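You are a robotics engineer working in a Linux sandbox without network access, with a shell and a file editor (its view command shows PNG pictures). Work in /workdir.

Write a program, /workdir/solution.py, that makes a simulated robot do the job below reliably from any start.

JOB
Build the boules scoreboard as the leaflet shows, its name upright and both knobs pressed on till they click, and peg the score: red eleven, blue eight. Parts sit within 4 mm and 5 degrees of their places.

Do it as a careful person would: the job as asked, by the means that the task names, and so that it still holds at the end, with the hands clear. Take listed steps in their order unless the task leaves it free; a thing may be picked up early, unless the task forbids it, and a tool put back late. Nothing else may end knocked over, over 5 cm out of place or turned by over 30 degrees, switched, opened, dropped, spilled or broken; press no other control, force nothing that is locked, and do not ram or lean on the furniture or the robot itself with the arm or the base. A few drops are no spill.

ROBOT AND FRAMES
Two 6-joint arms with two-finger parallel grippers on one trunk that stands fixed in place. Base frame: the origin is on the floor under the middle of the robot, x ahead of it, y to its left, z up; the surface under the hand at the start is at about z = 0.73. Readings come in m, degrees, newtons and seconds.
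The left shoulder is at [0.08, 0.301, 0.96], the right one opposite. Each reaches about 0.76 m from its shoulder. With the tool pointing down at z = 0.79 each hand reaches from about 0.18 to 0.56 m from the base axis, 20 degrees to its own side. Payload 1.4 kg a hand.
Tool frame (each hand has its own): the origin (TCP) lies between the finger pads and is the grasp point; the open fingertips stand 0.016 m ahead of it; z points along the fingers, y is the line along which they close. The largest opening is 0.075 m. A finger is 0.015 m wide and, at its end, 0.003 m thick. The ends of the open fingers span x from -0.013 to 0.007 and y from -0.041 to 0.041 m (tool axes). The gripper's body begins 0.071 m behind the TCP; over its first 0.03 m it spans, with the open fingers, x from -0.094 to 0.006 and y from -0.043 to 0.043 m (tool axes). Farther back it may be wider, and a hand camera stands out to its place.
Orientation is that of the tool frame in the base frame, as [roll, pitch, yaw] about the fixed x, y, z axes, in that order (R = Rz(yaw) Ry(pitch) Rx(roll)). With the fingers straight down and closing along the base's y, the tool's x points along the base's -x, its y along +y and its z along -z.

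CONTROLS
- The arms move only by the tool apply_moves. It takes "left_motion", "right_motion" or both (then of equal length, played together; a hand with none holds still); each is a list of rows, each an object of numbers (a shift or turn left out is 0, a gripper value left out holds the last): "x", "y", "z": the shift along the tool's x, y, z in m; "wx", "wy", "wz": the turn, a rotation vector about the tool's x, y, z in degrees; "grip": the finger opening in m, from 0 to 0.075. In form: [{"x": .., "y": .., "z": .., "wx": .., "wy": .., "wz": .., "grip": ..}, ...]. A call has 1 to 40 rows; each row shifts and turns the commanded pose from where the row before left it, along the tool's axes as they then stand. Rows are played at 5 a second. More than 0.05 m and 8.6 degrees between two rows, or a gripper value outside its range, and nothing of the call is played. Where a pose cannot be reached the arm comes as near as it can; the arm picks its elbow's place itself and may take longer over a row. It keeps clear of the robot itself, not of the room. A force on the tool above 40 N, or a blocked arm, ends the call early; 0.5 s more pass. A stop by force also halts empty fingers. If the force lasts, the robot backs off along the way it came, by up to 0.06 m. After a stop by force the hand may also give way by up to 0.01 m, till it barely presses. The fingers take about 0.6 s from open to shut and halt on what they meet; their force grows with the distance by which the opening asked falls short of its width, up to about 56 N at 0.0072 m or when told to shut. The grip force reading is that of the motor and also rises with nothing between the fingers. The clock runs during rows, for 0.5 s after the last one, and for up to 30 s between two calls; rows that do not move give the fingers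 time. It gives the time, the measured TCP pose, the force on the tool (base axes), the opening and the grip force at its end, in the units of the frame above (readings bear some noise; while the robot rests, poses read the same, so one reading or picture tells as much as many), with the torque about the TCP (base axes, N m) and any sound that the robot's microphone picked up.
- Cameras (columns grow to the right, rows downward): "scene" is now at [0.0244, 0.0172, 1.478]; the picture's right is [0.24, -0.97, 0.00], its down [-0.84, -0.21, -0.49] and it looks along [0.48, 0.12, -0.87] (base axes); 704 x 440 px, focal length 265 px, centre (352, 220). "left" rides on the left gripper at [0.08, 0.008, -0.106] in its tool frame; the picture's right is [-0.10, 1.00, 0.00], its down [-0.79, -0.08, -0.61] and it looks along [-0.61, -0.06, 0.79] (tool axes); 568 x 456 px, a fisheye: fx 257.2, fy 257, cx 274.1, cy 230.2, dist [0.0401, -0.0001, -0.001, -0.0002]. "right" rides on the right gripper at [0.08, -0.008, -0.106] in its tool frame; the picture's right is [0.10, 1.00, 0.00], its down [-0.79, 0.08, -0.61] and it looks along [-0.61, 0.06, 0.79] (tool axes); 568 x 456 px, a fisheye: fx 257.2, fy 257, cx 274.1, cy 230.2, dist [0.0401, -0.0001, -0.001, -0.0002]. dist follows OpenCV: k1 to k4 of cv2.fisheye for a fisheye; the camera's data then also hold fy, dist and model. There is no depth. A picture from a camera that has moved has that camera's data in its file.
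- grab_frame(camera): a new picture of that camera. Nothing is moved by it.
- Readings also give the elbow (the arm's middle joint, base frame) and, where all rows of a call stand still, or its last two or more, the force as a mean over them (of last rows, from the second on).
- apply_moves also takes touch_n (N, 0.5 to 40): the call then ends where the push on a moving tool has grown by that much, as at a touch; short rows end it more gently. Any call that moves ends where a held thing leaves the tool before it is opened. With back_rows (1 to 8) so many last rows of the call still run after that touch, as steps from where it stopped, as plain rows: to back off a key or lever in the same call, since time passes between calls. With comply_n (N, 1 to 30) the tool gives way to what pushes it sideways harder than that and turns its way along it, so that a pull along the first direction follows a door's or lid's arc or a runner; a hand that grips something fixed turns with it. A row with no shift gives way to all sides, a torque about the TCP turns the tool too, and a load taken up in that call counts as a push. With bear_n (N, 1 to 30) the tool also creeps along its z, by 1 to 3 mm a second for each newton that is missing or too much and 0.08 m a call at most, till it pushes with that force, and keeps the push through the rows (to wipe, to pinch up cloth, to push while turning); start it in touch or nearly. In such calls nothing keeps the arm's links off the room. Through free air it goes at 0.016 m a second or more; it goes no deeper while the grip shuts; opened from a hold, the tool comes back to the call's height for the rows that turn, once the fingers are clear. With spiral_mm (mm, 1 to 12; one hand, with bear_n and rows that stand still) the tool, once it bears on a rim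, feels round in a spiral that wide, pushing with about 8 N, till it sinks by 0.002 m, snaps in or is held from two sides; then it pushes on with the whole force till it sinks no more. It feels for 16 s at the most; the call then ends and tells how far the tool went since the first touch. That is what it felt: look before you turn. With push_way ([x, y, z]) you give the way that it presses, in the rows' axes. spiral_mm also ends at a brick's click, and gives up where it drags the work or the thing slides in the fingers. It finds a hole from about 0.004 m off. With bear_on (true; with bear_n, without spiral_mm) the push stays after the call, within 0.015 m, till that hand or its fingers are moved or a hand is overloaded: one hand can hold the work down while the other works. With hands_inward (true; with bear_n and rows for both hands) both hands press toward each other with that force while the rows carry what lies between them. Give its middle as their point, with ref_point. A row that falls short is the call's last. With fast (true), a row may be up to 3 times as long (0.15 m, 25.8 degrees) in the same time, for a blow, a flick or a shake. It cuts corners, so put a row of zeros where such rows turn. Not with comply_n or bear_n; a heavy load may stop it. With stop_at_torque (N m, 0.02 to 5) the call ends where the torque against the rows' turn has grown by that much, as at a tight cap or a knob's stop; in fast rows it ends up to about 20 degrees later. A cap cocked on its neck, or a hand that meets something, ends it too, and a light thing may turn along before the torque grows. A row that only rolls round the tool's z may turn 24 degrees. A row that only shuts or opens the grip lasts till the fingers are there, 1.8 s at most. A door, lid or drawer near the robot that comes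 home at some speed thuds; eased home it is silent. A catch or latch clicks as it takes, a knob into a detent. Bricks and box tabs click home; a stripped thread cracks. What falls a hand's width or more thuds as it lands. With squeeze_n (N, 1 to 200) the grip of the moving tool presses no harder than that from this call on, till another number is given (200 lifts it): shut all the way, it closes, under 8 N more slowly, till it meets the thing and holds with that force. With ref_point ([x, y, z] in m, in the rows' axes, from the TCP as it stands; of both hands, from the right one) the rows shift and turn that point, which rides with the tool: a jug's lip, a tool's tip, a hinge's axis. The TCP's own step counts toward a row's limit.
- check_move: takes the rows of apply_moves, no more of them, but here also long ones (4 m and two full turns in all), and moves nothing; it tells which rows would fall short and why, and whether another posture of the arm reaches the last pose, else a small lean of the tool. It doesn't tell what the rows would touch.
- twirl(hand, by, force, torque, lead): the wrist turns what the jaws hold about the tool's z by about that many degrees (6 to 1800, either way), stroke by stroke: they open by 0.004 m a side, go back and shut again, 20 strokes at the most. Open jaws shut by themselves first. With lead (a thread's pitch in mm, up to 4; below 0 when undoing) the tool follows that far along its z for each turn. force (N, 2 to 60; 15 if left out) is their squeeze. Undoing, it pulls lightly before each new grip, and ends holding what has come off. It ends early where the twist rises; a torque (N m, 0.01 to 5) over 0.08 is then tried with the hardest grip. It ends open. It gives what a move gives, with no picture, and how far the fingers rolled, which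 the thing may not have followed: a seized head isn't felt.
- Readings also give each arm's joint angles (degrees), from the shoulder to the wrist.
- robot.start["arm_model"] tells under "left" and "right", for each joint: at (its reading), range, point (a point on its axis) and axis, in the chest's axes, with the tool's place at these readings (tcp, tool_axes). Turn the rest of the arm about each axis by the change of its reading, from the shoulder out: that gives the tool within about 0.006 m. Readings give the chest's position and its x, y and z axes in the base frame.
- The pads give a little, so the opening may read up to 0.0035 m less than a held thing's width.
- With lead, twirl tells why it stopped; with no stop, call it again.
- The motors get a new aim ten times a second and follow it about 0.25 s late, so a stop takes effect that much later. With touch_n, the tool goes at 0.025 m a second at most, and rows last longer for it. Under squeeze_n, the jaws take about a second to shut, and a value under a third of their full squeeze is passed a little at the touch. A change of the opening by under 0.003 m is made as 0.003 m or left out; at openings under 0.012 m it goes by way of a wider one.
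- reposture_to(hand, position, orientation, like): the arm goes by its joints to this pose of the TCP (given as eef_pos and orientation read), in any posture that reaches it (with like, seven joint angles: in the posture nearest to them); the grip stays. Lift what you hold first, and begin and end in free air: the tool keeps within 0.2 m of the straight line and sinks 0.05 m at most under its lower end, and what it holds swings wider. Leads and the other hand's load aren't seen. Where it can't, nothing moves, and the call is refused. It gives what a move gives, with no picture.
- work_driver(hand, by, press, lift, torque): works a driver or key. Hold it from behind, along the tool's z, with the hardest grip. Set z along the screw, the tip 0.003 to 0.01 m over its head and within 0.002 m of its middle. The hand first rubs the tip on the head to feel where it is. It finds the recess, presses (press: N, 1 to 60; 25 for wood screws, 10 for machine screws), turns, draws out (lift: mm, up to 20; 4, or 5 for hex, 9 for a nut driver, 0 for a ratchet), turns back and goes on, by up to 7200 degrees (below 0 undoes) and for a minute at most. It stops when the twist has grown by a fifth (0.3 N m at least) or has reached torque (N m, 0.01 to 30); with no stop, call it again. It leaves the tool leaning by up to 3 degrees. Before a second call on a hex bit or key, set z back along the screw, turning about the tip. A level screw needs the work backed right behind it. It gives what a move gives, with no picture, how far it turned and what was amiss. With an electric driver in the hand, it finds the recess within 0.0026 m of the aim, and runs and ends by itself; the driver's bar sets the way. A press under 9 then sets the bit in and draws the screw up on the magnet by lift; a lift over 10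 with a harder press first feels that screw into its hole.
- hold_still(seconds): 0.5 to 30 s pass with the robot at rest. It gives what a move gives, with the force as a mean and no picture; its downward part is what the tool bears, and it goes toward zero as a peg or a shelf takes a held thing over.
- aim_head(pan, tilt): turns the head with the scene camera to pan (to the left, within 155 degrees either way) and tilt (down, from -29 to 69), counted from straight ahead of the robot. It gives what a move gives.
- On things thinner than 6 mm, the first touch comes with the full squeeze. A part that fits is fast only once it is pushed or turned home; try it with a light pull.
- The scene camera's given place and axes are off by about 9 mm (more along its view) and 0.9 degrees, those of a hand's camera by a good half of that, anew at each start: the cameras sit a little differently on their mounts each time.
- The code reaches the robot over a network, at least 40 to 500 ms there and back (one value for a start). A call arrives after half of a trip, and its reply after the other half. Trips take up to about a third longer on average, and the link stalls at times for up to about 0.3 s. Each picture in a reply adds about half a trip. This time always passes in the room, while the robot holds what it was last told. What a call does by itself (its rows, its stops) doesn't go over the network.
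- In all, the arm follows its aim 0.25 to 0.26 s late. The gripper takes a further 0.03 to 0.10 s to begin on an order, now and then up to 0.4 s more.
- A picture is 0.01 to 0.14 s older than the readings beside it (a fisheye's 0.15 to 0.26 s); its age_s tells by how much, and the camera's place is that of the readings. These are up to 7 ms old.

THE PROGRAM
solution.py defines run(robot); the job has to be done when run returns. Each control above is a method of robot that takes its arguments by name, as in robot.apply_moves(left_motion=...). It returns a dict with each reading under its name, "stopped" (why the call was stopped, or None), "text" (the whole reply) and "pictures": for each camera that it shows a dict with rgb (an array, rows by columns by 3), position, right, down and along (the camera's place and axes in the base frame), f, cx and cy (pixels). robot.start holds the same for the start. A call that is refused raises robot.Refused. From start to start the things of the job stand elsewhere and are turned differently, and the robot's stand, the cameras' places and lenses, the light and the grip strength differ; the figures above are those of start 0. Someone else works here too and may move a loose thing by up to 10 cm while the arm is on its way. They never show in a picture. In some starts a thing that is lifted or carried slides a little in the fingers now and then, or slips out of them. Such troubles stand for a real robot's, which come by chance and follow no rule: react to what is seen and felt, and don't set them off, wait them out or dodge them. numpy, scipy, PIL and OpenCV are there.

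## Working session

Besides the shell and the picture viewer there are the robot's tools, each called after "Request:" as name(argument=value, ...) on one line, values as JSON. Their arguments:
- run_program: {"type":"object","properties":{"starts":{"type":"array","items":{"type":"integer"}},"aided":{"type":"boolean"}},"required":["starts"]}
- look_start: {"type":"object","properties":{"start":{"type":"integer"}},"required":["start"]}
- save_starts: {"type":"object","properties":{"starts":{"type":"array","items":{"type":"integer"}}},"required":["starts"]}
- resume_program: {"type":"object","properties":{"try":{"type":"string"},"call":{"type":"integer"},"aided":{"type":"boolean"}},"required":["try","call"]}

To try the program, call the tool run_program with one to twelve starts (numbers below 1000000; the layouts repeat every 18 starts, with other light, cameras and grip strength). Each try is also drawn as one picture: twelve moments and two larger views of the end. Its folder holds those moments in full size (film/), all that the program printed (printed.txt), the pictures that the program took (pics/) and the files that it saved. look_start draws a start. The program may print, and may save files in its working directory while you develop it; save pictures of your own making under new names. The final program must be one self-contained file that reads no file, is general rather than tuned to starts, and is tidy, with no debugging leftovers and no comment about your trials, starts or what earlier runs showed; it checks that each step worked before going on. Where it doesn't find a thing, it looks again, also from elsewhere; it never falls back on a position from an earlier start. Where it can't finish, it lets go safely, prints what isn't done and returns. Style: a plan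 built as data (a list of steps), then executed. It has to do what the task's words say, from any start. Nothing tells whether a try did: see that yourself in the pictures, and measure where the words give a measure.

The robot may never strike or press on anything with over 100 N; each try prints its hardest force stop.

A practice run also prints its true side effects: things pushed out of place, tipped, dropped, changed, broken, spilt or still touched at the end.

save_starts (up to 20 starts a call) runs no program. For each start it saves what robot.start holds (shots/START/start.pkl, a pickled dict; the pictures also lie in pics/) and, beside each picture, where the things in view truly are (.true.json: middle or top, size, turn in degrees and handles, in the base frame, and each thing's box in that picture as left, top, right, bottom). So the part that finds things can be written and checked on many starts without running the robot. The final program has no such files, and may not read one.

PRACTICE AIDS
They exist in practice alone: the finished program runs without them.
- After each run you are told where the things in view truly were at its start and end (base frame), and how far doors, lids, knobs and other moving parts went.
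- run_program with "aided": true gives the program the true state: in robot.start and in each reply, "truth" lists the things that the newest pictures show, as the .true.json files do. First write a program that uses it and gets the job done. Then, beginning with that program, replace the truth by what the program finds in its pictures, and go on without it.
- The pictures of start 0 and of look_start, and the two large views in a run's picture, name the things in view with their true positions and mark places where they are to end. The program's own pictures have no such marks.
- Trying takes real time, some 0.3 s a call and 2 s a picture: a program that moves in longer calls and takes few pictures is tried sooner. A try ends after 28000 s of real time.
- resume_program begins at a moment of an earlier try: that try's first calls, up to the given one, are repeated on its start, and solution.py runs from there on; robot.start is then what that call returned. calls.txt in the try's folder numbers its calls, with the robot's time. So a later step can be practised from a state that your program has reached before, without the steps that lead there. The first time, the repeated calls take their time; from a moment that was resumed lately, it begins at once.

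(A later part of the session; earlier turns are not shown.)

```bash
cd /workdir; wc -l src/*; cat dev/build.sh; cat src/a_geometry.py src/b_shapes.py
```

```text
   222 src/a_geometry.py
   290 src/b_shapes.py
   121 src/c_picture.py
   266 src/d_world.py
   378 src/e_arms.py
   228 src/f_paths.py
   277 src/g_grips.py
   490 src/h_job.py
    65 src/i_plan.py
  2337 total
#!/bin/bash
cd /workdir
if [ -n "$1" ]; then cat src/[a-z]_*.py dev/trace.py dev/$1.py > solution.py; else cat src/[a-z]_*.py > solution.py; fi
python -c "import solution" && rm -rf __pycache__
"""Builds the boules scoreboard from its leaflet and pegs the score.

Every part has a small model. One filter fits the models' edges to the pictures of all three
cameras, and so learns where the parts are and how far the arms are from their readings. Grips and
paths are searched for in that picture of the table. The job is a list of steps; each is looked at
after it was done, and is done again where it didn't work.
"""
import itertools
import math
from collections import Counter
from dataclasses import dataclass

import cv2
import numpy as np
from scipy.linalg import block_diag
from scipy.spatial import ConvexHull
from scipy.spatial.transform import Rotation

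SCORE = {"red": 11, "blue": 8}
TABLE = 0.73
HANDS = ("left", "right")
X, Y, Z = np.eye(3)


class Trouble(Exception):
    """A step didn't work this time."""


class NoWay(Trouble):
    """No clear way was found, and nothing has moved."""


class NoGrip(Trouble):
    """No grip takes a part where it has to go."""


# ---------------------------------------------------------------- geometry (metres and degrees)

def norm(v, **options):
    return np.linalg.norm(v, **options)


def unit(v):
    v = np.asarray(v, float)
    return v / np.maximum(norm(v, axis=-1, keepdims=True), 1e-12)


def shift(x=0.0, y=0.0, z=0.0):
    """A pose, or an array of poses, that only shifts."""
    x, y, z = np.broadcast_arrays(x, y, z)
    T = np.tile(np.eye(4), x.shape + (1, 1))
    T[..., 0, 3], T[..., 1, 3], T[..., 2, 3] = x, y, z
    return T


def move(v):
    return shift(*np.moveaxis(np.asarray(v, float), -1, 0))


def turn(axis, degrees):
    """A pose, or an array of poses, that only turns about a unit axis."""
    a = np.radians(degrees)[..., None, None]
    K = np.zeros((4, 4))
    K[:3, :3] = np.cross(np.eye(3), axis)
    return np.eye(4) + np.sin(a) * K + (1 - np.cos(a)) * (K @ K)


def twist(v):
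    """The pose of a shift and a rotation vector in radians."""
    T = move(v[:3])
    T[:3, :3] = cv2.Rodrigues(np.array(v[3:], float))[0]
    return T


def untwist(T):
    return np.r_[T[:3, 3], Rotation.from_matrix(T[:3, :3]).as_rotvec()]


def frame(axes, origin=(0, 0, 0)):
    T = move(origin)
    T[:3, :3] = Rotation.from_matrix(np.array(axes, float).T).as_matrix()
    return T


def inv(T):
    out = np.array(T)
    out[..., :3, :3] = np.swapaxes(T[..., :3, :3], -1, -2)
    out[..., :3, 3] = -(out[..., :3, :3] @ T[..., :3, 3:])[..., 0]
    return out


def apply(T, points):
    """Points moved by a pose; an array of poses gives an array of results."""
    points = np.asarray(points, float)
    origin = T[..., :3, 3] if points.ndim == 1 else T[..., None, :3, 3]
    return points @ np.swapaxes(T[..., :3, :3], -1, -2) + origin


def between(A, B, shares):
    """Poses on the straight way from one to another."""
    step = untwist(inv(A) @ B)
    return np.array([A @ twist(step * share) for share in shares])


def apart(A, B):
    """The distance and the angle between poses."""
    trace = (A[..., :3, :3] * B[..., :3, :3]).sum((-1, -2))
    return norm(A[..., :3, 3] - B[..., :3, 3], axis=-1), np.degrees(np.arccos(np.clip((trace - 1) / 2, -1, 1)))


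def angle(u, v):
    return np.degrees(np.arccos(np.clip((unit(u) * unit(v)).sum(-1), -1, 1)))


def heading(v):
    return np.degrees(np.arctan2(v[..., 1], v[..., 0]))


def wrap(degrees):
    return (degrees + 180) % 360 - 180


def grid(*values):
    """All combinations of the values, as one array for each."""
    return [g.ravel() for g in np.meshgrid(*[np.asarray(v, float) for v in values], indexing="ij")]


def span(reach, step):
    n = int(reach / step + 0.5)
    return np.arange(-n, n + 1) * step


def circle(axis, count):
    u = unit(np.cross(axis, X if abs(axis[0]) < 0.8 else Y))
    a = np.arange(count)[:, None] * (2 * np.pi / count) + 0.1
    return np.cos(a) * u + np.sin(a) * np.cross(axis, u)


def corners(low, high):
    return np.array(list(itertools.product(*zip(low, high))), float)


DOWN = np.diag([-1.0, 1.0, -1.0, 1.0])


def hand_axes(yaw=0.0, lean=0.0, roll=0.0):
    """Fingers down, then leant forward, headed along yaw and rolled about themselves."""
    return turn(Z, yaw) @ turn(Y, -np.asarray(lean)) @ DOWN @ turn(Z, roll)


class Chain:
    """An arm's joints in closed form: a yaw, three pitches, a side bend and a roll."""
    JOINTS = [0, 1, 3, 4, 5, 6]
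    LEVEL = np.array([0.0, 0.0, 90.0, 0.0, 90.0, 0.0])
    AHEAD = frame([-Z, Y, X])

    def __init__(self, start, hand):
        model = start["arm_model"][hand]
        self.low, self.high = np.array(model["range"])[self.JOINTS].T
        chest = frame(start["chest axes"], start["chest position"])
        T, points = chest, []
        for joint, level in zip(self.JOINTS, self.LEVEL):
            point = np.array(model["point"][joint])
            points.append(apply(T, point))
            T = T @ move(point) @ turn(unit(model["axis"][joint]), level - model["at"][joint]) @ move(-point)
        wrist = np.array([points[4][0], points[0][1], points[5][2]])
        self.side = math.copysign(1, model["axis"][0][2])
        self.base = np.array([points[0][0], points[0][1], points[1][2]])
        self.stub = points[1][0] - points[0][0]
        self.upper = points[2][2] - points[1][2]
        self.fore = norm(points[3] - points[2])
        self.crook = math.degrees(math.asin((points[3][2] - points[2][2]) / self.fore))
        self.neck = wrist[0] - points[3][0]
        self.tool = self.AHEAD[:3, :3].T @ (apply(T, model["tcp"]) - wrist)

    def links(self, q):
        """Frames at the shoulder, elbow, forearm's end and wrist, and the tool's pose."""
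        q = np.moveaxis(np.asarray(q, float) - self.LEVEL, -1, 0)
        shoulder = move(self.base) @ turn(Z, self.side * q[0]) @ shift(self.stub) @ turn(Y, q[1])
        elbow = shoulder @ shift(z=self.upper) @ turn(Y, q[2] - self.crook)
        end = elbow @ shift(self.fore) @ turn(Y, q[3] + self.crook)
        wrist = end @ shift(self.neck) @ turn(Z, -self.side * q[4])
        return shoulder, elbow, end, wrist, wrist @ turn(X, self.side * q[5]) @ self.AHEAD @ move(self.tool)

    def pose(self, q):
        return self.links(q)[-1]

    def jacobian(self, q):
        """The tool's shift and turn (radians) for one degree at each joint."""
        shoulder, elbow, end, wrist, tool = self.links(q)
        axes = np.array([self.side * Z, shoulder[:3, 1], elbow[:3, 1], end[:3, 1],
                         -self.side * wrist[:3, 2], self.side * wrist[:3, 0]])
        points = np.array([self.base] + [T[:3, 3] for T in (shoulder, elbow, end, wrist, wrist)])
        return np.radians(np.vstack([np.cross(axes, tool[:3, 3] - points).T, axes.T]))

    def angles(self, T):
        """Joint angles for poses of the tool; the elbow is far out of its range where the arm is too short."""
        wrist = apply(T, -self.tool) - self.base
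        yaw = heading(wrist)
        M = turn(Z, -yaw) @ T @ inv(self.AHEAD)
        pitch = np.arctan2(-M[..., 2, 0], M[..., 0, 0])
        bend = np.degrees(np.arcsin(np.clip(M[..., 1, 0], -1, 1)))
        roll = np.degrees(np.arctan2(-M[..., 1, 2], M[..., 1, 1]))
        out = np.hypot(wrist[..., 0], wrist[..., 1]) - self.stub - self.neck * np.cos(pitch)
        up = wrist[..., 2] + self.neck * np.sin(pitch)
        c = (out ** 2 + up ** 2 - self.upper ** 2 - self.fore ** 2) / (2 * self.upper * self.fore)
        fold = np.arccos(np.clip(c, -1, 1))
        shoulder = np.degrees(np.arctan2(out, up) - np.arctan2(self.fore * np.sin(fold), self.upper + self.fore * np.cos(fold)))
        elbow = np.degrees(fold) + self.crook
        return np.stack([self.side * yaw, shoulder, np.where(c < 1, elbow, -300 * c),
                         wrap(np.degrees(pitch) - shoulder - elbow + 90), 90 - self.side * bend, self.side * roll], -1)

    def slack(self, q):
        """Degrees to the nearest joint limit; a stretched elbow and a hard side bend count as limits."""
        low = np.maximum(self.low, [-110, -60, self.crook + 12, -90, 18, -180])
        high = np.minimum(self.high, [110, 110, 180, 90, 162, 180])
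        return np.minimum(q - low, high - q).min(-1)

    def can_follow(self, path):
        """Whether a path of joint angles keeps within the joints' ranges, and has no jumps."""
        within = (path > self.low - 1) & (path < self.high + 1) & (path[:, 2:3] > self.crook + 3)
        return within.all() and (np.abs(np.diff(path, axis=0)) < 20).all()


# ---------------------------------------------------------------- the parts' models (millimetres)

MM = 0.001
CUES = ("crease", "hole", "dark", "steel", "white", "wood", "red", "blue", "yellow", "orange", "brown")


class Shape:
    """A thing's looks and bulk: edges to find in pictures, and convex solids. Built in millimetres."""

    def __init__(self):
        self.solids, self.blocks, self.rods, self.balls = [], [], [], []
        self.edges = np.zeros((0, 17))

    def solid(self, vertices):
        vertices = np.asarray(vertices, float) * MM
        planes = ConvexHull(vertices).equations
        self.solids.append(planes[np.unique(planes.round(5), axis=0, return_index=True)[1]])
        self.blocks.append((vertices.min(0), vertices.max(0)))
        return self

    @property
    def middle(self):
        return np.mean(self.blocks[0], axis=0)

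    def spheres(self):
        """Centres and radii of spheres that fill the blocks."""
        rows = []
        for low, high in self.blocks:
            radius = (high - low).min() / 2
            counts = np.ceil((high - low - 2 * radius) / max(1.6 * radius, 0.012) - 1e-6).astype(int) + 1
            centres = grid(*[np.linspace(a + radius, b - radius, n) for a, b, n in zip(low, high, counts)])
            rows.append(np.column_stack(centres + [np.full(counts.prod(), radius)]))
        return np.vstack(rows)

    def _edge(self, points, along, out, face, other, cue):
        columns = [np.broadcast_to(np.asarray(v, float), points.shape) for v in (along, out, face, other)]
        labels = np.tile([CUES.index(cue), norm(points[1] - points[0]) * MM], (len(points), 1))
        self.edges = np.vstack([self.edges, np.hstack([points * MM, labels] + columns)])

    def line(self, a, b, out, face, other, cue, gap=4):
        """A straight edge between two faces; out points away from the stuff that cue names."""
        a, b = np.asarray(a, float), np.asarray(b, float)
        points = np.linspace(a, b, max(3, round(norm(b - a) / gap)) + 2)[1:-1]
        self._edge(points, unit(b - a), out, face, other, cue)
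        return self

    def box(self, low, high, cue=None, skip=()):
        """skip names the faces, like "-z", whose edges don't show."""
        ends = np.array([low, high], float)
        for u, i, j in itertools.product(range(3), (0, 1), (0, 1)):
            v = (u + 1) % 3
            if cue and "-+"[i] + "xyz"[u] not in skip and "-+"[j] + "xyz"[v] not in skip:
                a, b = ends.copy()
                a[u] = b[u] = ends[i, u]
                a[v] = b[v] = ends[j, v]
                one, two = np.eye(3)[u] * (2 * i - 1), np.eye(3)[v] * (2 * j - 1)
                self.line(a, b, one + two, one, two, cue)
        return self.solid(corners(low, high))

    def patch(self, centre, u, v, cue, gap=2):
        """A rectangle with the half sides u and v, in the face that looks along u x v."""
        face = unit(np.cross(u, v))
        for out, along in ((u, v), (-u, v), (v, u), (-v, u)):
            self.line(centre + out - along, centre + out + along, out, face, face, cue, gap)
        return self

    def hole(self, centre, face, radius, count):
        rim = circle(face, count)
        self._edge(centre + radius * rim, np.cross(face, rim), rim, face, face, "hole")
        return self

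    def rod(self, x, y, low, high, radius, cue, rims=()):
        """An upright cylinder; rims lists the ends (-1, 1) that show."""
        self.rods.append((np.array([x, y, low]) * MM, np.array([x, y, high]) * MM, radius * MM, CUES.index(cue)))
        ring = circle(Z, 24)
        for end in rims:
            centre = np.array([x, y, high if end > 0 else low])
            self._edge(centre + radius * ring, np.cross(Z, ring), ring + end * Z, end * Z, ring, cue)
        return self.solid(np.vstack([radius * circle(Z, 12) + (x, y, z) for z in (low, high)]))

    def ball(self, z, radius, cue):
        self.balls.append((z * MM * Z, radius * MM, CUES.index(cue)))
        return self.solid(np.vstack([radius * (math.cos(a) * circle(Z, 8) + math.sin(a) * Z) + z * Z
                                     for a in (-1.3, -0.65, 0, 0.65, 1.3)]))

    def outline(self, eye):
        """The edge points that face an eye, as rows of place, cue, spacing, direction and outward way."""
        E = self.edges.copy()
        view = unit(eye - E[:, :3])
        facing = np.sort([(view * E[:, 11:14]).sum(1), (view * E[:, 14:17]).sum(1)], axis=0)
        flat = (E[:, 11:14] * E[:, 14:17]).sum(1) > 0.99
        E[(facing[0] > 0) & ~flat, 3] = CUES.index("crease")
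        rows = [E[np.where(flat | (facing[0] > 0), facing[0] > 0.15, facing[1] > 0), :11]]
        for a, b, radius, cue in self.rods:
            off = (eye - a) * (1, 1, 0)
            c = min(radius / max(norm(off), 1e-6), 1.0)
            line = np.linspace(a, b, max(3, round(norm(b - a) / 0.002)) + 2)[1:-1]
            for side in (-1, 1) if c < 0.9 else ():
                out = c * unit(off) + side * math.sqrt(1 - c * c) * np.cross(Z, unit(off))
                rows.append(np.hstack([line + radius * out, np.tile(np.r_[cue, 0.002, Z, out], (len(line), 1))]))
        for centre, radius, cue in self.balls:
            view, c = unit(eye - centre), min(radius / norm(eye - centre), 0.99)
            ring = circle(view, 48)
            out = c * view + math.sqrt(1 - c * c) * ring
            rows.append(np.hstack([centre + radius * out, np.tile([cue, radius / 8], (48, 1)), np.cross(view, ring), out]))
        return np.vstack(rows)

    def hides(self, eye, points, grow):
        """Which points lie in or behind the solids, grown by so much, as seen from the eye."""
        hidden = np.zeros(len(points), bool)
        for planes in self.solids:
            start = planes[:, :3] @ eye + planes[:, 3] - grow
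            if start.max() > 0:
                slope = (points - eye) @ planes[:, :3].T + 1e-12
                t = -start / slope
                hidden |= np.where(slope < 0, t, 0).max(1) < np.where(slope >= 0, t, 1).min(1).clip(0, 1)
        return hidden


FOOT_TOP, POST_HEIGHT, BAR_HEIGHT, TENON = 25.6, 165.0, 24.0, 18.0
SIDE = {"red": -1, "blue": 1}
CHALK_HOLE, RING = (25.0, -26.0), (-25.0, -26.0)


def mortise(colour):
    return np.array([65.0 * SIDE[colour], 22.0, FOOT_TOP])


def score_hole(points):
    """Even scores run up a post's left side and odd ones up its right."""
    return np.array([10.0 if points % 2 else -10.0, -9.0, 16.0 + 21.0 * (points // 2)])


def foot_shape():
    """It stands on z = 0 with its front to -y; so do the other parts."""
    shape = Shape().box((-110, -52, 0), (110, 52, FOOT_TOP), "wood")
    for colour in SIDE:
        shape.patch(mortise(colour), 16.5 * X, 6.3 * Y, "hole")
    return shape.hole(np.r_[CHALK_HOLE, FOOT_TOP], Z, 6.4, 20).rod(*RING, FOOT_TOP, 31, 15, "crease", (1,))


def post_shape(colour):
    left, right = sorted((20 * SIDE[colour], -26 * SIDE[colour]))
    shape = Shape().box((left, -9, 0), (right, 9, POST_HEIGHT), colour)
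    for points in range(14):
        shape.hole(score_hole(points), -Y, 2.7, 8)
    return shape.box((-16, -6, -TENON), (16, 6, 0), "wood", ("+z",)).rod(0, 0, POST_HEIGHT, POST_HEIGHT + 34, 4, "wood")


def bar_shape():
    shape = Shape().box((-95, -12, 0), (95, 12, BAR_HEIGHT), "wood")
    for x in (-65, 65):
        shape.hole(np.array([x, 0, BAR_HEIGHT]), Z, 4.4, 16).hole(x * X, -Z, 4.4, 16)
    return shape


def leaflet_shape():
    """A panel that leans back from its lower edge; its brown plan view stands out."""
    up = np.array([0, math.sin(math.radians(28)), math.cos(math.radians(28))])
    plan = 101.5 * X + 50 * up
    shape = Shape().patch(153 * up, 210 * X, 149 * up, "white", 12).patch(plan, 72.5 * X, 34 * up, "wood", 4)
    shape.solid([plan + x * X + h * up + y * Y for x in (-72.5, 72.5) for h in (-34, 34) for y in (0, 5)])
    for k in range(8):
        shape.solid([x * X + (37.7 * k + h) * up + y * Y for x in (-210, 210) for h in (0, 37.7) for y in (0, 170 - 22 * k)])
    return shape


@dataclass
class Grip:
    pose: np.ndarray         # the tool's, in the thing's frame
    width: float
    cost: float


def pinches(width, points, closing, ahead, tilts, pads, cost):
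    """Grips that close along an axis, tilted about it from ahead, with a point at a place (x, z) on the pads."""
    grips = []
    for point, tilt, (x, z), side in itertools.product(points, tilts, pads, (1, -1)):
        way = turn(closing, tilt)[:3, :3] @ ahead
        pose = frame([np.cross(side * closing, way), side * closing, way], np.array(point) * MM) @ shift(-x * MM, 0, -z * MM)
        grips.append(Grip(pose, width * MM, cost(point, tilt) + 0.1 * (z - pads[0][1])))
    return grips


def resting(shape, *turns):
    """The shape, turned in these ways, with its middle over the origin and its lowest point on z = 0."""
    poses = []
    for T in turns:
        T = T @ move(-shape.middle)
        lowest = min(apply(T, corners(*block))[:, 2].min() for block in shape.blocks)
        poses.append(shift(z=-lowest) @ T)
    return poses


@dataclass(eq=False)
class Kind:
    """What is known of a kind of thing beforehand."""
    shape: Shape
    cue: str                 # the stuff that it is sought by
    rests: list              # how it can lie on the table, the usual way first
    twins: np.ndarray        # turns that leave it the same
    grips: list = ()
    squeeze: float = 50.0
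    weight: float = 0.1
    spare: float = 0.008     # between it and each open finger
    contrast: float = 1.0    # how well its edges show


SAME, HALVES, ROUND = turn(Z, [0]), turn(Z, [0, 180]), turn(Z, np.arange(0, 360, 15))
UPRIGHT, LYING = np.eye(4), turn(X, -90)


def make_kinds():
    foot, bar, holder = foot_shape(), bar_shape(), Shape().box((-110, -25, 0), (110, 25, 22), "brown")
    slate, leaflet = Shape().box((-43.5, -3, 0), (43.5, 3, 160), "dark"), leaflet_shape()
    jack, chalk = Shape().ball(0, 15, "orange"), Shape().rod(0, 0, 0, 60, 6, "white", (-1, 1))
    knob = Shape().ball(19, 15, "steel").rod(0, 0, 0, 10, 12.5, "steel", (-1,))
    peg = Shape().rod(0, 0, -15.7, 0, 7.2, "yellow", (-1, 1)).rod(0, 0, -17.3, -15.7, 5.6, "yellow", (-1,)).rod(0, 0, 0, 16, 2.5, "wood", (1,))
    walls = [pinches(2 * half, [(x, y, FOOT_TOP) for x in (-65, 65)], Y, -Z, span(30, 5), [(-4, -0.5)], lambda p, t: abs(t) / 12)
             for y, half in ((40.1, 11.9), (-18.1, 33.9))]
    kinds = {
        "foot": Kind(foot, "wood", resting(foot, UPRIGHT), SAME, walls[0] + walls[1], 200, 4.8, 0.0035),
        "bar": Kind(bar, "wood", resting(bar, UPRIGHT, LYING), HALVES,
                    pinches(24, [(x, 0, 12) for x in span(30, 15)], Y, -Z, span(60, 10), [(0, 4), (0, 8)], lambda p, t: abs(p[0]) / 30),
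                    200, 0.8),
        "holder": Kind(holder, "brown", resting(holder, UPRIGHT), SAME),
        "leaflet": Kind(leaflet, "wood", resting(leaflet, UPRIGHT), SAME),
        "slate": Kind(slate, "dark", resting(slate, LYING, UPRIGHT), HALVES,
                      pinches(6, [(x, 0, z) for x in span(24, 12) for z in (146, 153)], Y, -Z, span(80, 5), [(0, 3)],
                              lambda p, t: abs(p[0]) / 30 + (p[2] - 146) / 20), 200, 2.2),
        "jack": Kind(jack, "orange", resting(jack, UPRIGHT), (ROUND[:, None] @ turn(X, span(60, 15))).reshape(-1, 4, 4),
                     pinches(30, [(0, 0, 0)], X, -Z, [0], [(0, 4), (0, 8)], lambda p, t: 0), 25),
        "chalk": Kind(chalk, "white", resting(chalk, LYING, UPRIGHT), ROUND,
                      pinches(12, [(0, 0, 44), (0, 0, 52)], X, -Z, np.arange(0, 121, 10), [(0, 4), (0, 9)],
                              lambda p, t: (p[2] - 44) / 20), 35),
        "knob": Kind(knob, "steel", resting(knob, UPRIGHT, turn(X, -82)), ROUND,
                     pinches(30, [(0, 0, 19)], X, -Z, np.r_[0:41:10, 46, 52, 60:101:10], [(-1, 2), (0, 7)], lambda p, t: t / 60),
                     200, 0.6, contrast=0.92),
        "peg": Kind(peg, "yellow", resting(peg, LYING, UPRIGHT), ROUND,
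                    pinches(14, [(0, 0, -12), (0, 0, -9)], X, Z, np.arange(40, 131, 5), [(1, 9), (2, 11), (3, 12)], lambda p, t: t / 60)
                    + pinches(33.5, [(0, 0, -0.75)], Z, Y, span(40, 10), [(1, 8)], lambda p, t: 2), 40, contrast=0.87),
    }
    for colour in SIDE:
        post = post_shape(colour)
        kinds[colour] = Kind(post, colour, resting(post, *(LYING @ turn(Z, [0, 180, 90, -90]))), SAME,
                             pinches(46, [(-3 * SIDE[colour], 0, z) for z in range(30, 141, 15)], X, Y, np.arange(-70, 41, 5),
                                     [(0, 4), (0, 8)], lambda p, t: abs(p[2] - 70) / 60), 200, 0.95)
    return kinds


KINDS = make_kinds()
PARTS = {"foot": "foot", "red post": "red", "blue post": "blue", "holder": "holder", "name bar": "bar", "slate": "slate",
         "leaflet": "leaflet", "jack": "jack", "chalk": "chalk", "first knob": "knob", "second knob": "knob",
         "first peg": "peg", "second peg": "peg"}
IN_HOLDER = {"slate": (-55, 0, 6), "chalk": (32, 0, 6), "jack": (86, 0, 37)}


# ---------------------------------------------------------------- the robot's model

OPEN = 0.075
CAMERA_MOUNTS = {"left": twist(np.r_[0.0795, 0.0078, -0.1068, np.radians([-28.5, -31.4, 91.7])]),
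                 "right": twist(np.r_[0.0795, -0.0076, -0.1059, np.radians([-30.6, -27.75, 81.05])])}
JAW_OUTLINE = [
    [(-42.7, -37.5, -39.1), (-16.3, -37.5, -0.8), (-3.7, -37.5, 13.2), (5.6, -37.5, 13.4)],
    [(7.2, -39.6, 13.5), (8, -44.2, -14.3), (7.9, -61.8, -55.9), (7.2, -62.5, -63.5), (-21.4, -63, -63.3)],
    [(7.2, 37.5, 14.1), (-3.9, 37.5, 13.9), (-16.7, 37.5, 0.6), (-28, 37.5, -17.3)],
    [(-25.3, 59.4, -70.5), (6.2, 61.2, -69.1), (4.7, 62.2, -51.8), (7.2, 59.6, -49.1), (7.4, 44.5, -13.8), (7.3, 39.9, 12.3)],
    [(7.4, 26.4, -65.2), (8.2, 5, -65.7)],
    [(-41, -30.2, -98.6), (-39.3, -29.1, -89.2)],
    [(-31.7, 27.3, -91.2), (-30.9, 27.7, -99.4)],
]
FINGER_PROFILE = [(14, -5, 3), (6, -12, 5), (-4, -20, 7), (-15, -27, 10), (-29, -37, 16), (-45, -48, 22), (-61, -62, 26)]
PALM = Shape().box((-94, -43, -105), (8, 43, -64)).rod(-44, 0, -215, -105, 31, "dark").box((-14, -22, -135), (101, 22, -110))
FINGERS = {side: Shape().solid([(x, side * y, z) for z, far, thick in FINGER_PROFILE + [(-70, -62, 25)]
                                for x, y in ((far, 0), (8, 0), (8, thick - 1), (0.4 * far, thick - 1))]) for side in (-1, 1)}
TRUNK = Shape().box((-70, -450, 815), (165, 450, 892)).box((-60, -45, 892), (40, 45, 1330))
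LIMB, WRIST = Shape().box((-20, -42, -42), (280, 42, 42)), Shape().box((-30, -35, -35), (100, 35, 95))


def jaw_shape(hand):
    """The open jaws' outline as their own camera sees it; the right hand mirrors the left."""
    shape, mirror = Shape(), 1 if hand == "left" else -1
    for line in JAW_OUTLINE:
        line = np.array(line) * (1, mirror, 1)
        for a, b in zip(line, line[1:]):
            view = unit(CAMERA_MOUNTS[hand][:3, 3] / MM - a)
            shape.line(a, b, mirror * np.cross(b - a, view), view, view, "dark", 2.5)
    return shape
```

```bash
cd /workdir; cat src/c_picture.py src/d_world.py
```

```text
# ---------------------------------------------------------------- pictures

# A stuff's colour against the table's: hue and its spread in degrees, least and usual saturation.
COLOURS = {"wood": (39, 12, 0.1, 0.32), "red": (2, 11, 0.25, 0.6), "blue": (-141, 20, 0.2, 0.5),
           "yellow": (53, 7, 0.35, 0.7), "orange": (27, 6, 0.5, 0.8), "brown": (27, 14, 0.06, 0.2)}
SHADES = {"hole": -2.5, "dark": -2.5, "steel": -3.0, "white": 5.0}
CONTRARY = {"hole": 0.0, "white": 0.7, "steel": 1.0}     # the weight of an edge whose shades run the wrong way
STEEL = CUES.index("steel")      # it mirrors the table, so only the sharpness of its rim tells it from its shadow


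def ramp(value, low, high):
    return np.clip((value - low) / (high - low), 0, 1)


def sample(image, pixels):
    pixels = np.ascontiguousarray(pixels, np.float32)
    return cv2.remap(image, pixels, None, cv2.INTER_LINEAR, borderMode=cv2.BORDER_REPLICATE)


class Picture:
    """One picture with its lens, and maps of how much each pixel looks like each stuff."""

    def __init__(self, data):
        self.rgb = np.asarray(data["rgb"], np.float32)[..., :3]
        self.size = np.array(self.rgb.shape[1::-1])
        self.f = np.array([data["f"], data.get("fy", data["f"])], float)
        self.centre = np.array([data["cx"], data["cy"]], float)
        self.bend = np.r_[data["dist"][::-1], 1.0] if data.get("model") == "fisheye" else None
        self.given = frame([data["right"], data["down"], data["along"]], data["position"])
        self.tone = np.log(cv2.GaussianBlur(self.rgb, (0, 0), 0.6) + 12)
        self.white = np.zeros(3, np.float32)
        self.maps = {}

    def project(self, points):
        r = np.maximum(np.hypot(points[..., 0], points[..., 1]), 1e-9)
        t = np.minimum(np.arctan2(r, points[..., 2]), 1.5)
        out = np.tan(t) if self.bend is None else t * np.polyval(self.bend, t * t)
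        return points[..., :2] * (out / r)[..., None] * self.f + self.centre

    def shows(self, pixels):
        inside = ((pixels > 3) & (pixels < self.size - 4)).all(-1)
        return inside if self.bend is None else inside & (norm(pixels - self.centre, axis=-1) < 275)

    def balance(self, table_pixels):
        """Takes the table's colour for grey."""
        self.white = np.median(sample(self.tone, table_pixels[None])[0], axis=0)

    def likeness(self, cue):
        if cue not in self.maps:
            tone = self.tone - self.white
            a, b = tone[..., 0] - (tone[..., 1] + tone[..., 2]) / 2, (tone[..., 1] - tone[..., 2]) * math.sqrt(0.75)
            if cue in COLOURS:
                hue, spread, least, usual = COLOURS[cue]
                off = wrap(np.degrees(np.arctan2(b, a)) - hue)
                like = ramp(np.hypot(a, b), least, usual) * ramp(np.abs(off), 2 * spread, spread)
            elif cue == "plain":
                like = ramp(np.hypot(a, b), 0.25, 0.12) * ramp(tone.max(-1), -1.3, -0.9)
            else:
                like = SHADES[cue] * (tone.min(-1) if cue == "white" else tone.max(-1))
            self.maps[cue] = like.astype(np.float32)
        return self.maps[cue]

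    def _window(self, image, pixels, margin):
        """The part of a map round some pixels, and their places in it."""
        low = np.clip([pixels[..., k].min() - margin for k in (0, 1)], 0, self.size - 8).astype(int)
        high = np.clip([pixels[..., k].max() + margin + 1 for k in (0, 1)], low + 8, self.size).astype(int)
        return image[low[1]:high[1], low[0]:high[0]], pixels - low

    def _slopes(self, cue, blur, pixels):
        """Steps across a blurred map at some pixels; without a cue, the tensor of the colours' steps."""
        window, pixels = self._window(self.likeness(cue) if cue else self.tone, pixels, 4 * blur + 2)
        image = cv2.GaussianBlur(window, (0, 0), blur) * (blur / 3)
        x, y = cv2.Sobel(image, -1, 1, 0), cv2.Sobel(image, -1, 0, 1)
        steps = [x, y] if cue else [cv2.transform(product, np.full((1, 3), 1 / 3)) for product in (x * x, x * y, y * y)]
        return np.moveaxis(sample(cv2.merge(steps), pixels), -1, 0)

    def _grain(self, blur, pixels):
        """The direction of the sharp edges near some pixels, as the cosine and sine of twice its angle."""
        window, pixels = self._window(self.tone, pixels, 4 * blur + 6)
        fine = window.mean(-1) - cv2.GaussianBlur(window.mean(-1), (0, 0), 2)
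        x, y = cv2.Sobel(fine, -1, 1, 0), cv2.Sobel(fine, -1, 0, 1)
        grain = np.dstack([x * x - y * y, 2 * x * y]) / (x * x + y * y + 0.025)[..., None]
        return np.moveaxis(sample(cv2.GaussianBlur(grain, (0, 0), 0.7 * blur), pixels), -1, 0)

    def evidence(self, pixels, normals, cues, blur):
        """How well blurred edges fit each of many outlines, point by point."""
        nx, ny = normals.T.astype(np.float32)
        if STEEL in cues:
            cosine, sine = self._grain(blur, pixels)
            return cosine * (nx * nx - ny * ny) + 2 * sine * nx * ny
        xx, xy, yy = self._slopes(None, blur, pixels)
        across = np.maximum(xx * nx * nx + 2 * xy * nx * ny + yy * ny * ny, 0)
        score = 0.4 * np.tanh((np.sqrt(across) - np.sqrt(np.maximum(xx + yy - across, 0))) / 0.25)
        for cue in set(cues) - {0}:
            k = cues == cue
            x, y = self._slopes(CUES[cue], blur, pixels[:, k])
            score[:, k] += 0.6 * np.tanh(-(x * nx[k] + y * ny[k]) / 0.7)
        return score

    def peaks(self, pixels, normals, cues, reach):
        """Edges near points, along their normals: offsets in pixels, and weights that are 0 where there is none."""
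        s = span(reach + 2, 0.5)
        along = normals[:, ::-1] * (-1, 1)
        line = pixels[:, None] + s[:, None] * normals[:, None]
        profile = sum(cv2.remap(self.rgb, (line + a * along[:, None]).astype(np.float32), None, cv2.INTER_CUBIC,
                                borderMode=cv2.BORDER_REPLICATE) for a in (-1.2, 0, 1.2)) / 3
        slope = norm(profile[:, 5:-3] - profile[:, 3:-5], axis=-1)
        a, b, c = slope[:, :-2], slope[:, 1:-1], slope[:, 2:]
        offsets = s[5:-5] + 0.25 * (a - c) / np.minimum(a - 2 * b + c, -1e-6)
        tone = np.log(np.maximum(profile, 0) + 12)
        short, long = tone[:, 7:-3] - tone[:, 3:-7], tone[:, 10:] - tone[:, :-10]
        sharpness = ((5 * short - 2 * long) / 3 * unit(short)).sum(-1)
        weights = ((b > a) & (b >= c)) * (ramp(sharpness, 0.05, 0.15) if STEEL in cues else ramp(norm(short, axis=-1), 0.05, 0.25))
        for cue in set(cues) - {0}:
            k = cues == cue
            like = sample(self.likeness(CUES[cue]), line[k])
            step = like[:, 1:-9] - like[:, 9:-1]
            weights[k] *= np.clip(1.5 * step + (0.1 if CUES[cue] == "hole" else 0.4), CONTRARY.get(CUES[cue], 0.25), 1)
        return np.where(weights > 0, offsets, 0), weights


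# ---------------------------------------------------------------- the filter

def spread(mm, degrees, axes=np.eye(4)):
    """A pose's covariance from its spreads along and about some axes."""
    R = np.kron(np.eye(2), axes[:3, :3])
    sigma = np.r_[np.broadcast_to(mm, 3) * MM, np.radians(np.broadcast_to(degrees, 3))]
    return R * sigma ** 2 @ R.T


def adjoint(T):
    A = np.kron(np.eye(2), T[:3, :3])
    A[:3, 3:] = np.cross(T[:3, 3], T[:3, :3].T).T
    return A


class Filter:
    """A Kalman filter on the errors of all its members."""

    def __init__(self):
        self.members, self.P = [], np.zeros((0, 0))

    def enrol(self, member, covariance):
        n = len(self.P)
        self.members.append(member)
        self.P = np.pad(self.P, (0, len(covariance)))
        self.P[n:, n:] = covariance
        return slice(n, len(self.P))

    def fade(self, index, keep, noise):
        self.P[index] *= keep
        self.P[:, index] *= keep
        self.P[index, index] += noise

    def update(self, G, H, b):
        """Takes in the information H and b about G times the errors."""
        PG = self.P @ G.T
        gain = PG @ np.linalg.inv(np.eye(len(H)) + H @ G @ PG)
        self.P -= gain @ H @ PG.T
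        self.P = (self.P + self.P.T) / 2
        for member in self.members:
            member.correct(gain[member.index] @ b)


class Frame:
    """A pose that rides on its parent, known only so well."""

    def __init__(self, kalman, parent=None, rel=np.eye(4), covariance=np.zeros((6, 6))):
        self.kalman, self.parent, self.rel = kalman, parent, rel
        self.index = kalman.enrol(self, covariance)

    @property
    def pose(self):
        return self.parent.pose @ self.rel if self.parent else self.rel

    def jacobian(self):
        J = self.parent.jacobian() if self.parent else np.zeros((6, len(self.kalman.P)))
        J[:, self.index] = adjoint(self.pose)
        return J

    def correct(self, error):
        self.rel = self.rel @ twist(error)

    def settle(self, parent, rel, covariance):
        self.parent, self.rel = parent, rel
        self.kalman.fade(self.index, 0.0, covariance)

    def loosen(self, covariance):
        self.kalman.fade(self.index, 1.0, covariance)


class Joints:
    """Where an arm truly is, given its readings: a shifted base, and joints with offsets, sag, play and drift."""
    OFFSET, SAG, SLUMP = [0.8, 0.7, 0.8, 2.8, 1.6, 2.1], [0, 2, 2, 4, 4, 2], [0, 0, 0, 0.12, 0.15, 0.1]
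    PLAY, DRIFT = [0.12, 0.03, 0.03, 0.06, 0.08, 0.1], [0.06, 0.06, 0.06, 0.1, 0.12, 0.1]

    def __init__(self, kalman, chain, q):
        self.kalman, self.chain = kalman, chain
        sigma = np.r_[[0.005] * 3, self.OFFSET, self.SAG, self.SLUMP, self.PLAY, self.DRIFT]
        # The readings are nearly right about the fingertips' place, so the base's shift undoes most of the offsets there.
        tie = np.eye(len(sigma))
        tie[:3, 4:8] = -chain.jacobian(q)[:3, 1:5]
        self.index = kalman.enrol(self, tie * sigma ** 2 @ tie.T)
        self.values, self.way, self.q = np.zeros(len(sigma)), np.zeros(6), q
        self.read(q)

    def _terms(self, q):
        J = self.chain.jacobian(q)
        weight = self.chain.pose(q)[:3, :3] @ (-0.035, 0, -0.1)
        lever = -np.degrees(J[2] + np.cross(J[3:].T, weight)[:, 2])
        return np.hstack([np.diag(v) for v in (np.ones(6), lever, np.tanh(lever / 0.01), -self.way, np.ones(6))])

    def read(self, q):
        keep = math.exp(-norm(q - self.q) / 40)
        self.values[-6:] *= keep
        self.kalman.fade(slice(self.index.stop - 6, self.index.stop), keep, (1 - keep ** 2) * np.diag(self.DRIFT) ** 2)
        self.way = np.clip(self.way + (q - self.q) / 0.15, -1, 1)
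        self.q, self.terms = q, self._terms(q)
        self.correct(0.0)

    def correct(self, error):
        self.values = self.values + error
        self.true = self.q + self.terms @ self.values[3:]
        self.pose = move(self.values[:3]) @ self.chain.pose(self.true)

    def jacobian(self):
        J = np.zeros((6, len(self.kalman.P)))
        J[:, self.index] = np.hstack([np.eye(6, 3), adjoint(move(self.pose[:3, 3])) @ self.chain.jacobian(self.true) @ self.terms])
        return J

    def reading_for(self, true):
        return true - self._terms(true) @ self.values[3:]


class Body(Frame):
    """A thing with a shape; known tells whether its pose can be trusted."""

    def __init__(self, kalman, name, kind):
        super().__init__(kalman, rel=shift(0.35, 0.0, TABLE))
        self.name, self.kind, self.shape = name, kind, kind.shape
        self.known, self.fits = False, []
        self.tumbled = False     # whether it may lie in any way, and on the foot too
        self.failures = []       # the arms and grips that it didn't work with

    @property
    def centre(self):
        return apply(self.pose, self.shape.middle)

    @property
    def seated(self):
        return isinstance(self.parent, Body) and self.parent.name != "holder"

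    def rides_on(self, other):
        return self is other or (isinstance(self.parent, Body) and self.parent.rides_on(other))


FAIR, GOOD = 0.33, 0.4      # the qualities from which a match is heeded, and speaks for a thing


@dataclass
class Fit:
    """How a body's edges matched a picture: its shift from the guess, and the information about that."""
    shift: np.ndarray
    H: np.ndarray
    b: np.ndarray
    quality: float
    length: float
    surprise: float

    @property
    def merit(self):
        """Above 0 where the picture speaks for the body being there."""
        return (self.quality - GOOD) * math.sqrt(min(self.length, 400))


class View:
    """A picture, taken by a camera of the filter, in which bodies are matched."""

    def __init__(self, world, camera, data):
        self.world, self.camera, self.picture = world, camera, Picture(data)
        x, y = grid(np.arange(0.25, 0.65, 0.01), np.arange(-0.4, 0.7, 0.01))
        table = np.c_[x, y, np.full(len(x), TABLE)]
        table = table[self.sees(table)]
        if len(table) > 150:
            self.picture.balance(self.pixels(table))
            world.whites[camera] = self.picture.white
        self.picture.white = world.whites.get(camera, self.picture.white)

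    def pixels(self, points):
        return self.picture.project(apply(inv(self.camera.pose), points))

    def sees(self, points, but=()):
        seen = self.picture.shows(self.pixels(points))
        seen[seen] = ~self.world.hides(self.camera.pose[:3, 3], points[seen], but)
        return seen

    def _outline(self, body, M):
        """The rows of a body's outline that show when its pose in the camera is M."""
        eye = inv(M)[:3, 3]
        rows = body.shape.outline(eye)
        rows = rows[~body.shape.hides(eye, rows[:, :3], -0.0006)]
        if not body.shape.solids:
            return rows[self.picture.shows(self.picture.project(apply(M, rows[:, :3])))]
        return rows[self.sees(apply(self.camera.pose @ M, rows[:, :3]), [body])]

    def _edges(self, rows, M):
        """Pixels, normals, pixel lengths and the pixels' Jacobians by the body's pose."""
        points = rows[:, :3]
        pixels = self.picture.project(apply(M, points))
        slope = np.stack([self.picture.project(apply(M, points + 1e-5 * axis)) - pixels for axis in np.eye(3)], -1) / 1e-5
        along, out = (slope @ rows[:, 5:8, None])[..., 0], (slope @ rows[:, 8:11, None])[..., 0]
        normals = unit(along)[:, ::-1] * (-1, 1)
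        normals *= np.where((normals * out).sum(1) < 0, -1, 1)[:, None]
        return pixels, normals, norm(along, axis=1) * rows[:, 4], np.concatenate([slope, np.cross(points[:, None], slope)], -1)

    def _seek(self, rows, M, S, rivals):
        """The shifts, within the covariance S, at which an outline best fits the blurred picture: up to so many, well apart."""
        rows = rows[::1 + len(rows) // 110]
        pixels, normals, lengths, J = self._edges(rows, M)
        values, vectors = np.linalg.eigh(S)
        root = vectors * np.sqrt(np.maximum(values, 0))
        _, sways, ways = np.linalg.svd((J @ root).reshape(-1, 6) / math.sqrt(len(rows)), full_matrices=False)
        root, weights = root @ ways.T, np.minimum(lengths, 6)
        if sways[0] < 1.0:
            return [np.zeros(6)]
        size = norm(pixels.std(0))
        blurs = [b for b in (6.0, 3.0, 1.5) if b < min(sways[0], size / (2 if rivals == 1 else 8))] + [1.0]
        random = np.random.default_rng(0)
        z = random.normal(size=(int(np.clip(40 * np.maximum(sways / blurs[0], 1).prod(), 400, 6000 / rivals)), 6)) * 1.4 * np.minimum(sways, 1)
        for blur in np.repeat(blurs, 2):
            moved = pixels + (z @ (J @ root).reshape(-1, 6).T).reshape(len(z), -1, 2)
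            score = self.picture.evidence(moved, normals, rows[:, 3].astype(int), blur) @ weights / weights.sum()
            ranks, centres, groups = np.argsort(0.005 * (z * z).sum(1) - score), moved.mean(1), []
            while len(ranks) and len(groups) < rivals:
                near = (norm(centres[ranks] - centres[ranks[0]], axis=1) < size / 4) | (rivals == 1)
                groups, ranks = groups + [z[ranks[near][:30 // rivals]]], ranks[~near]
            best = np.vstack(groups)
            z = np.vstack([best, np.repeat(best, 15, 0) + random.normal(size=(15 * len(best), 6)) * np.minimum(0.6 * blur / sways, 0.4)])
        return [root @ group[0] for group in groups]

    def match(self, body, pose, S):
        """Fits a body, guessed at a pose with the covariance S against the camera; steel is easily mistaken for its shadow."""
        guess = inv(self.camera.pose) @ pose
        rows = self._outline(body, guess)
        starts = self._seek(rows, guess, S, 4 if body.kind.cue == "steel" else 1) if len(rows) >= 10 else []
        fits = filter(None, (self._refine(body, guess, S, x) for x in starts))
        return max(fits, key=lambda fit: fit.quality - 0.005 * fit.surprise, default=None)

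    def _refine(self, body, guess, S, x):
        """Draws an outline, from a shift, onto the nearest edges; a seventh unknown lets it swell or shrink a little."""
        S, x = block_diag(S, 1.0), np.r_[x, 0.0]
        for reach, widths in ((4, (1.6, 1.2, 0.9)), (2.5, (0.9, 0.7, 0.6)), (2, (0.6, 0.5))):
            M = guess @ twist(x[:6])
            rows = self._outline(body, M)
            if len(rows) < 10:
                return None
            pixels, normals, lengths, J = self._edges(rows, M)
            A = (normals[:, None] @ J)[:, 0]
            scale = norm(A[:, :3], axis=1) * MM
            offsets, strengths = self.picture.peaks(pixels, normals, rows[:, 3].astype(int), reach)
            offsets, lengths = offsets + (A @ x[:6])[:, None], np.minimum(lengths, 4)
            A = np.c_[A, np.hypot(0.25, 0.2 * scale) * (rows[:, 3] > 0)]
            for width in widths:
                near = strengths * np.exp(-0.5 * ((offsets - (A @ x)[:, None]) / np.hypot(width, 0.25 * scale)[:, None]) ** 2)
                found = near.sum(1)
                weights = lengths / 4 * found / (found + 0.3)
                weights *= min(1.0, 20 / max(weights.sum(), 1e-6)) / ((0.6 * width) ** 2 + (0.2 * scale) ** 2)
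                H, b = A.T @ (A * weights[:, None]), A.T @ (weights * (near * offsets).sum(1) / (found + 1e-9))
                pull = np.linalg.solve(np.eye(7) + H @ S, b)
                x = S @ pull
        lengths = lengths * (rows[:, 3] > 0)
        quality = near.max(1) @ lengths / (lengths.sum() + 5) / body.kind.contrast
        tie = H[:6, 6] / (H[6, 6] + 1)
        return Fit(x[:6], H[:6, :6] - np.outer(tie, H[6, :6]), b[:6] - tie * b[6], float(quality), float(lengths.sum()), float(pull @ x))

    def coupling(self, body):
        """How the filter's errors shift a body against the camera."""
        return adjoint(inv(body.pose)) @ (body.jacobian() - self.camera.jacobian())

    def doubt(self, body):
        G = self.coupling(body)
        return G @ self.world.kalman.P @ G.T

    def fit(self, body, extra=0.0):
        return self.match(body, body.pose, self.doubt(body) + extra)
```

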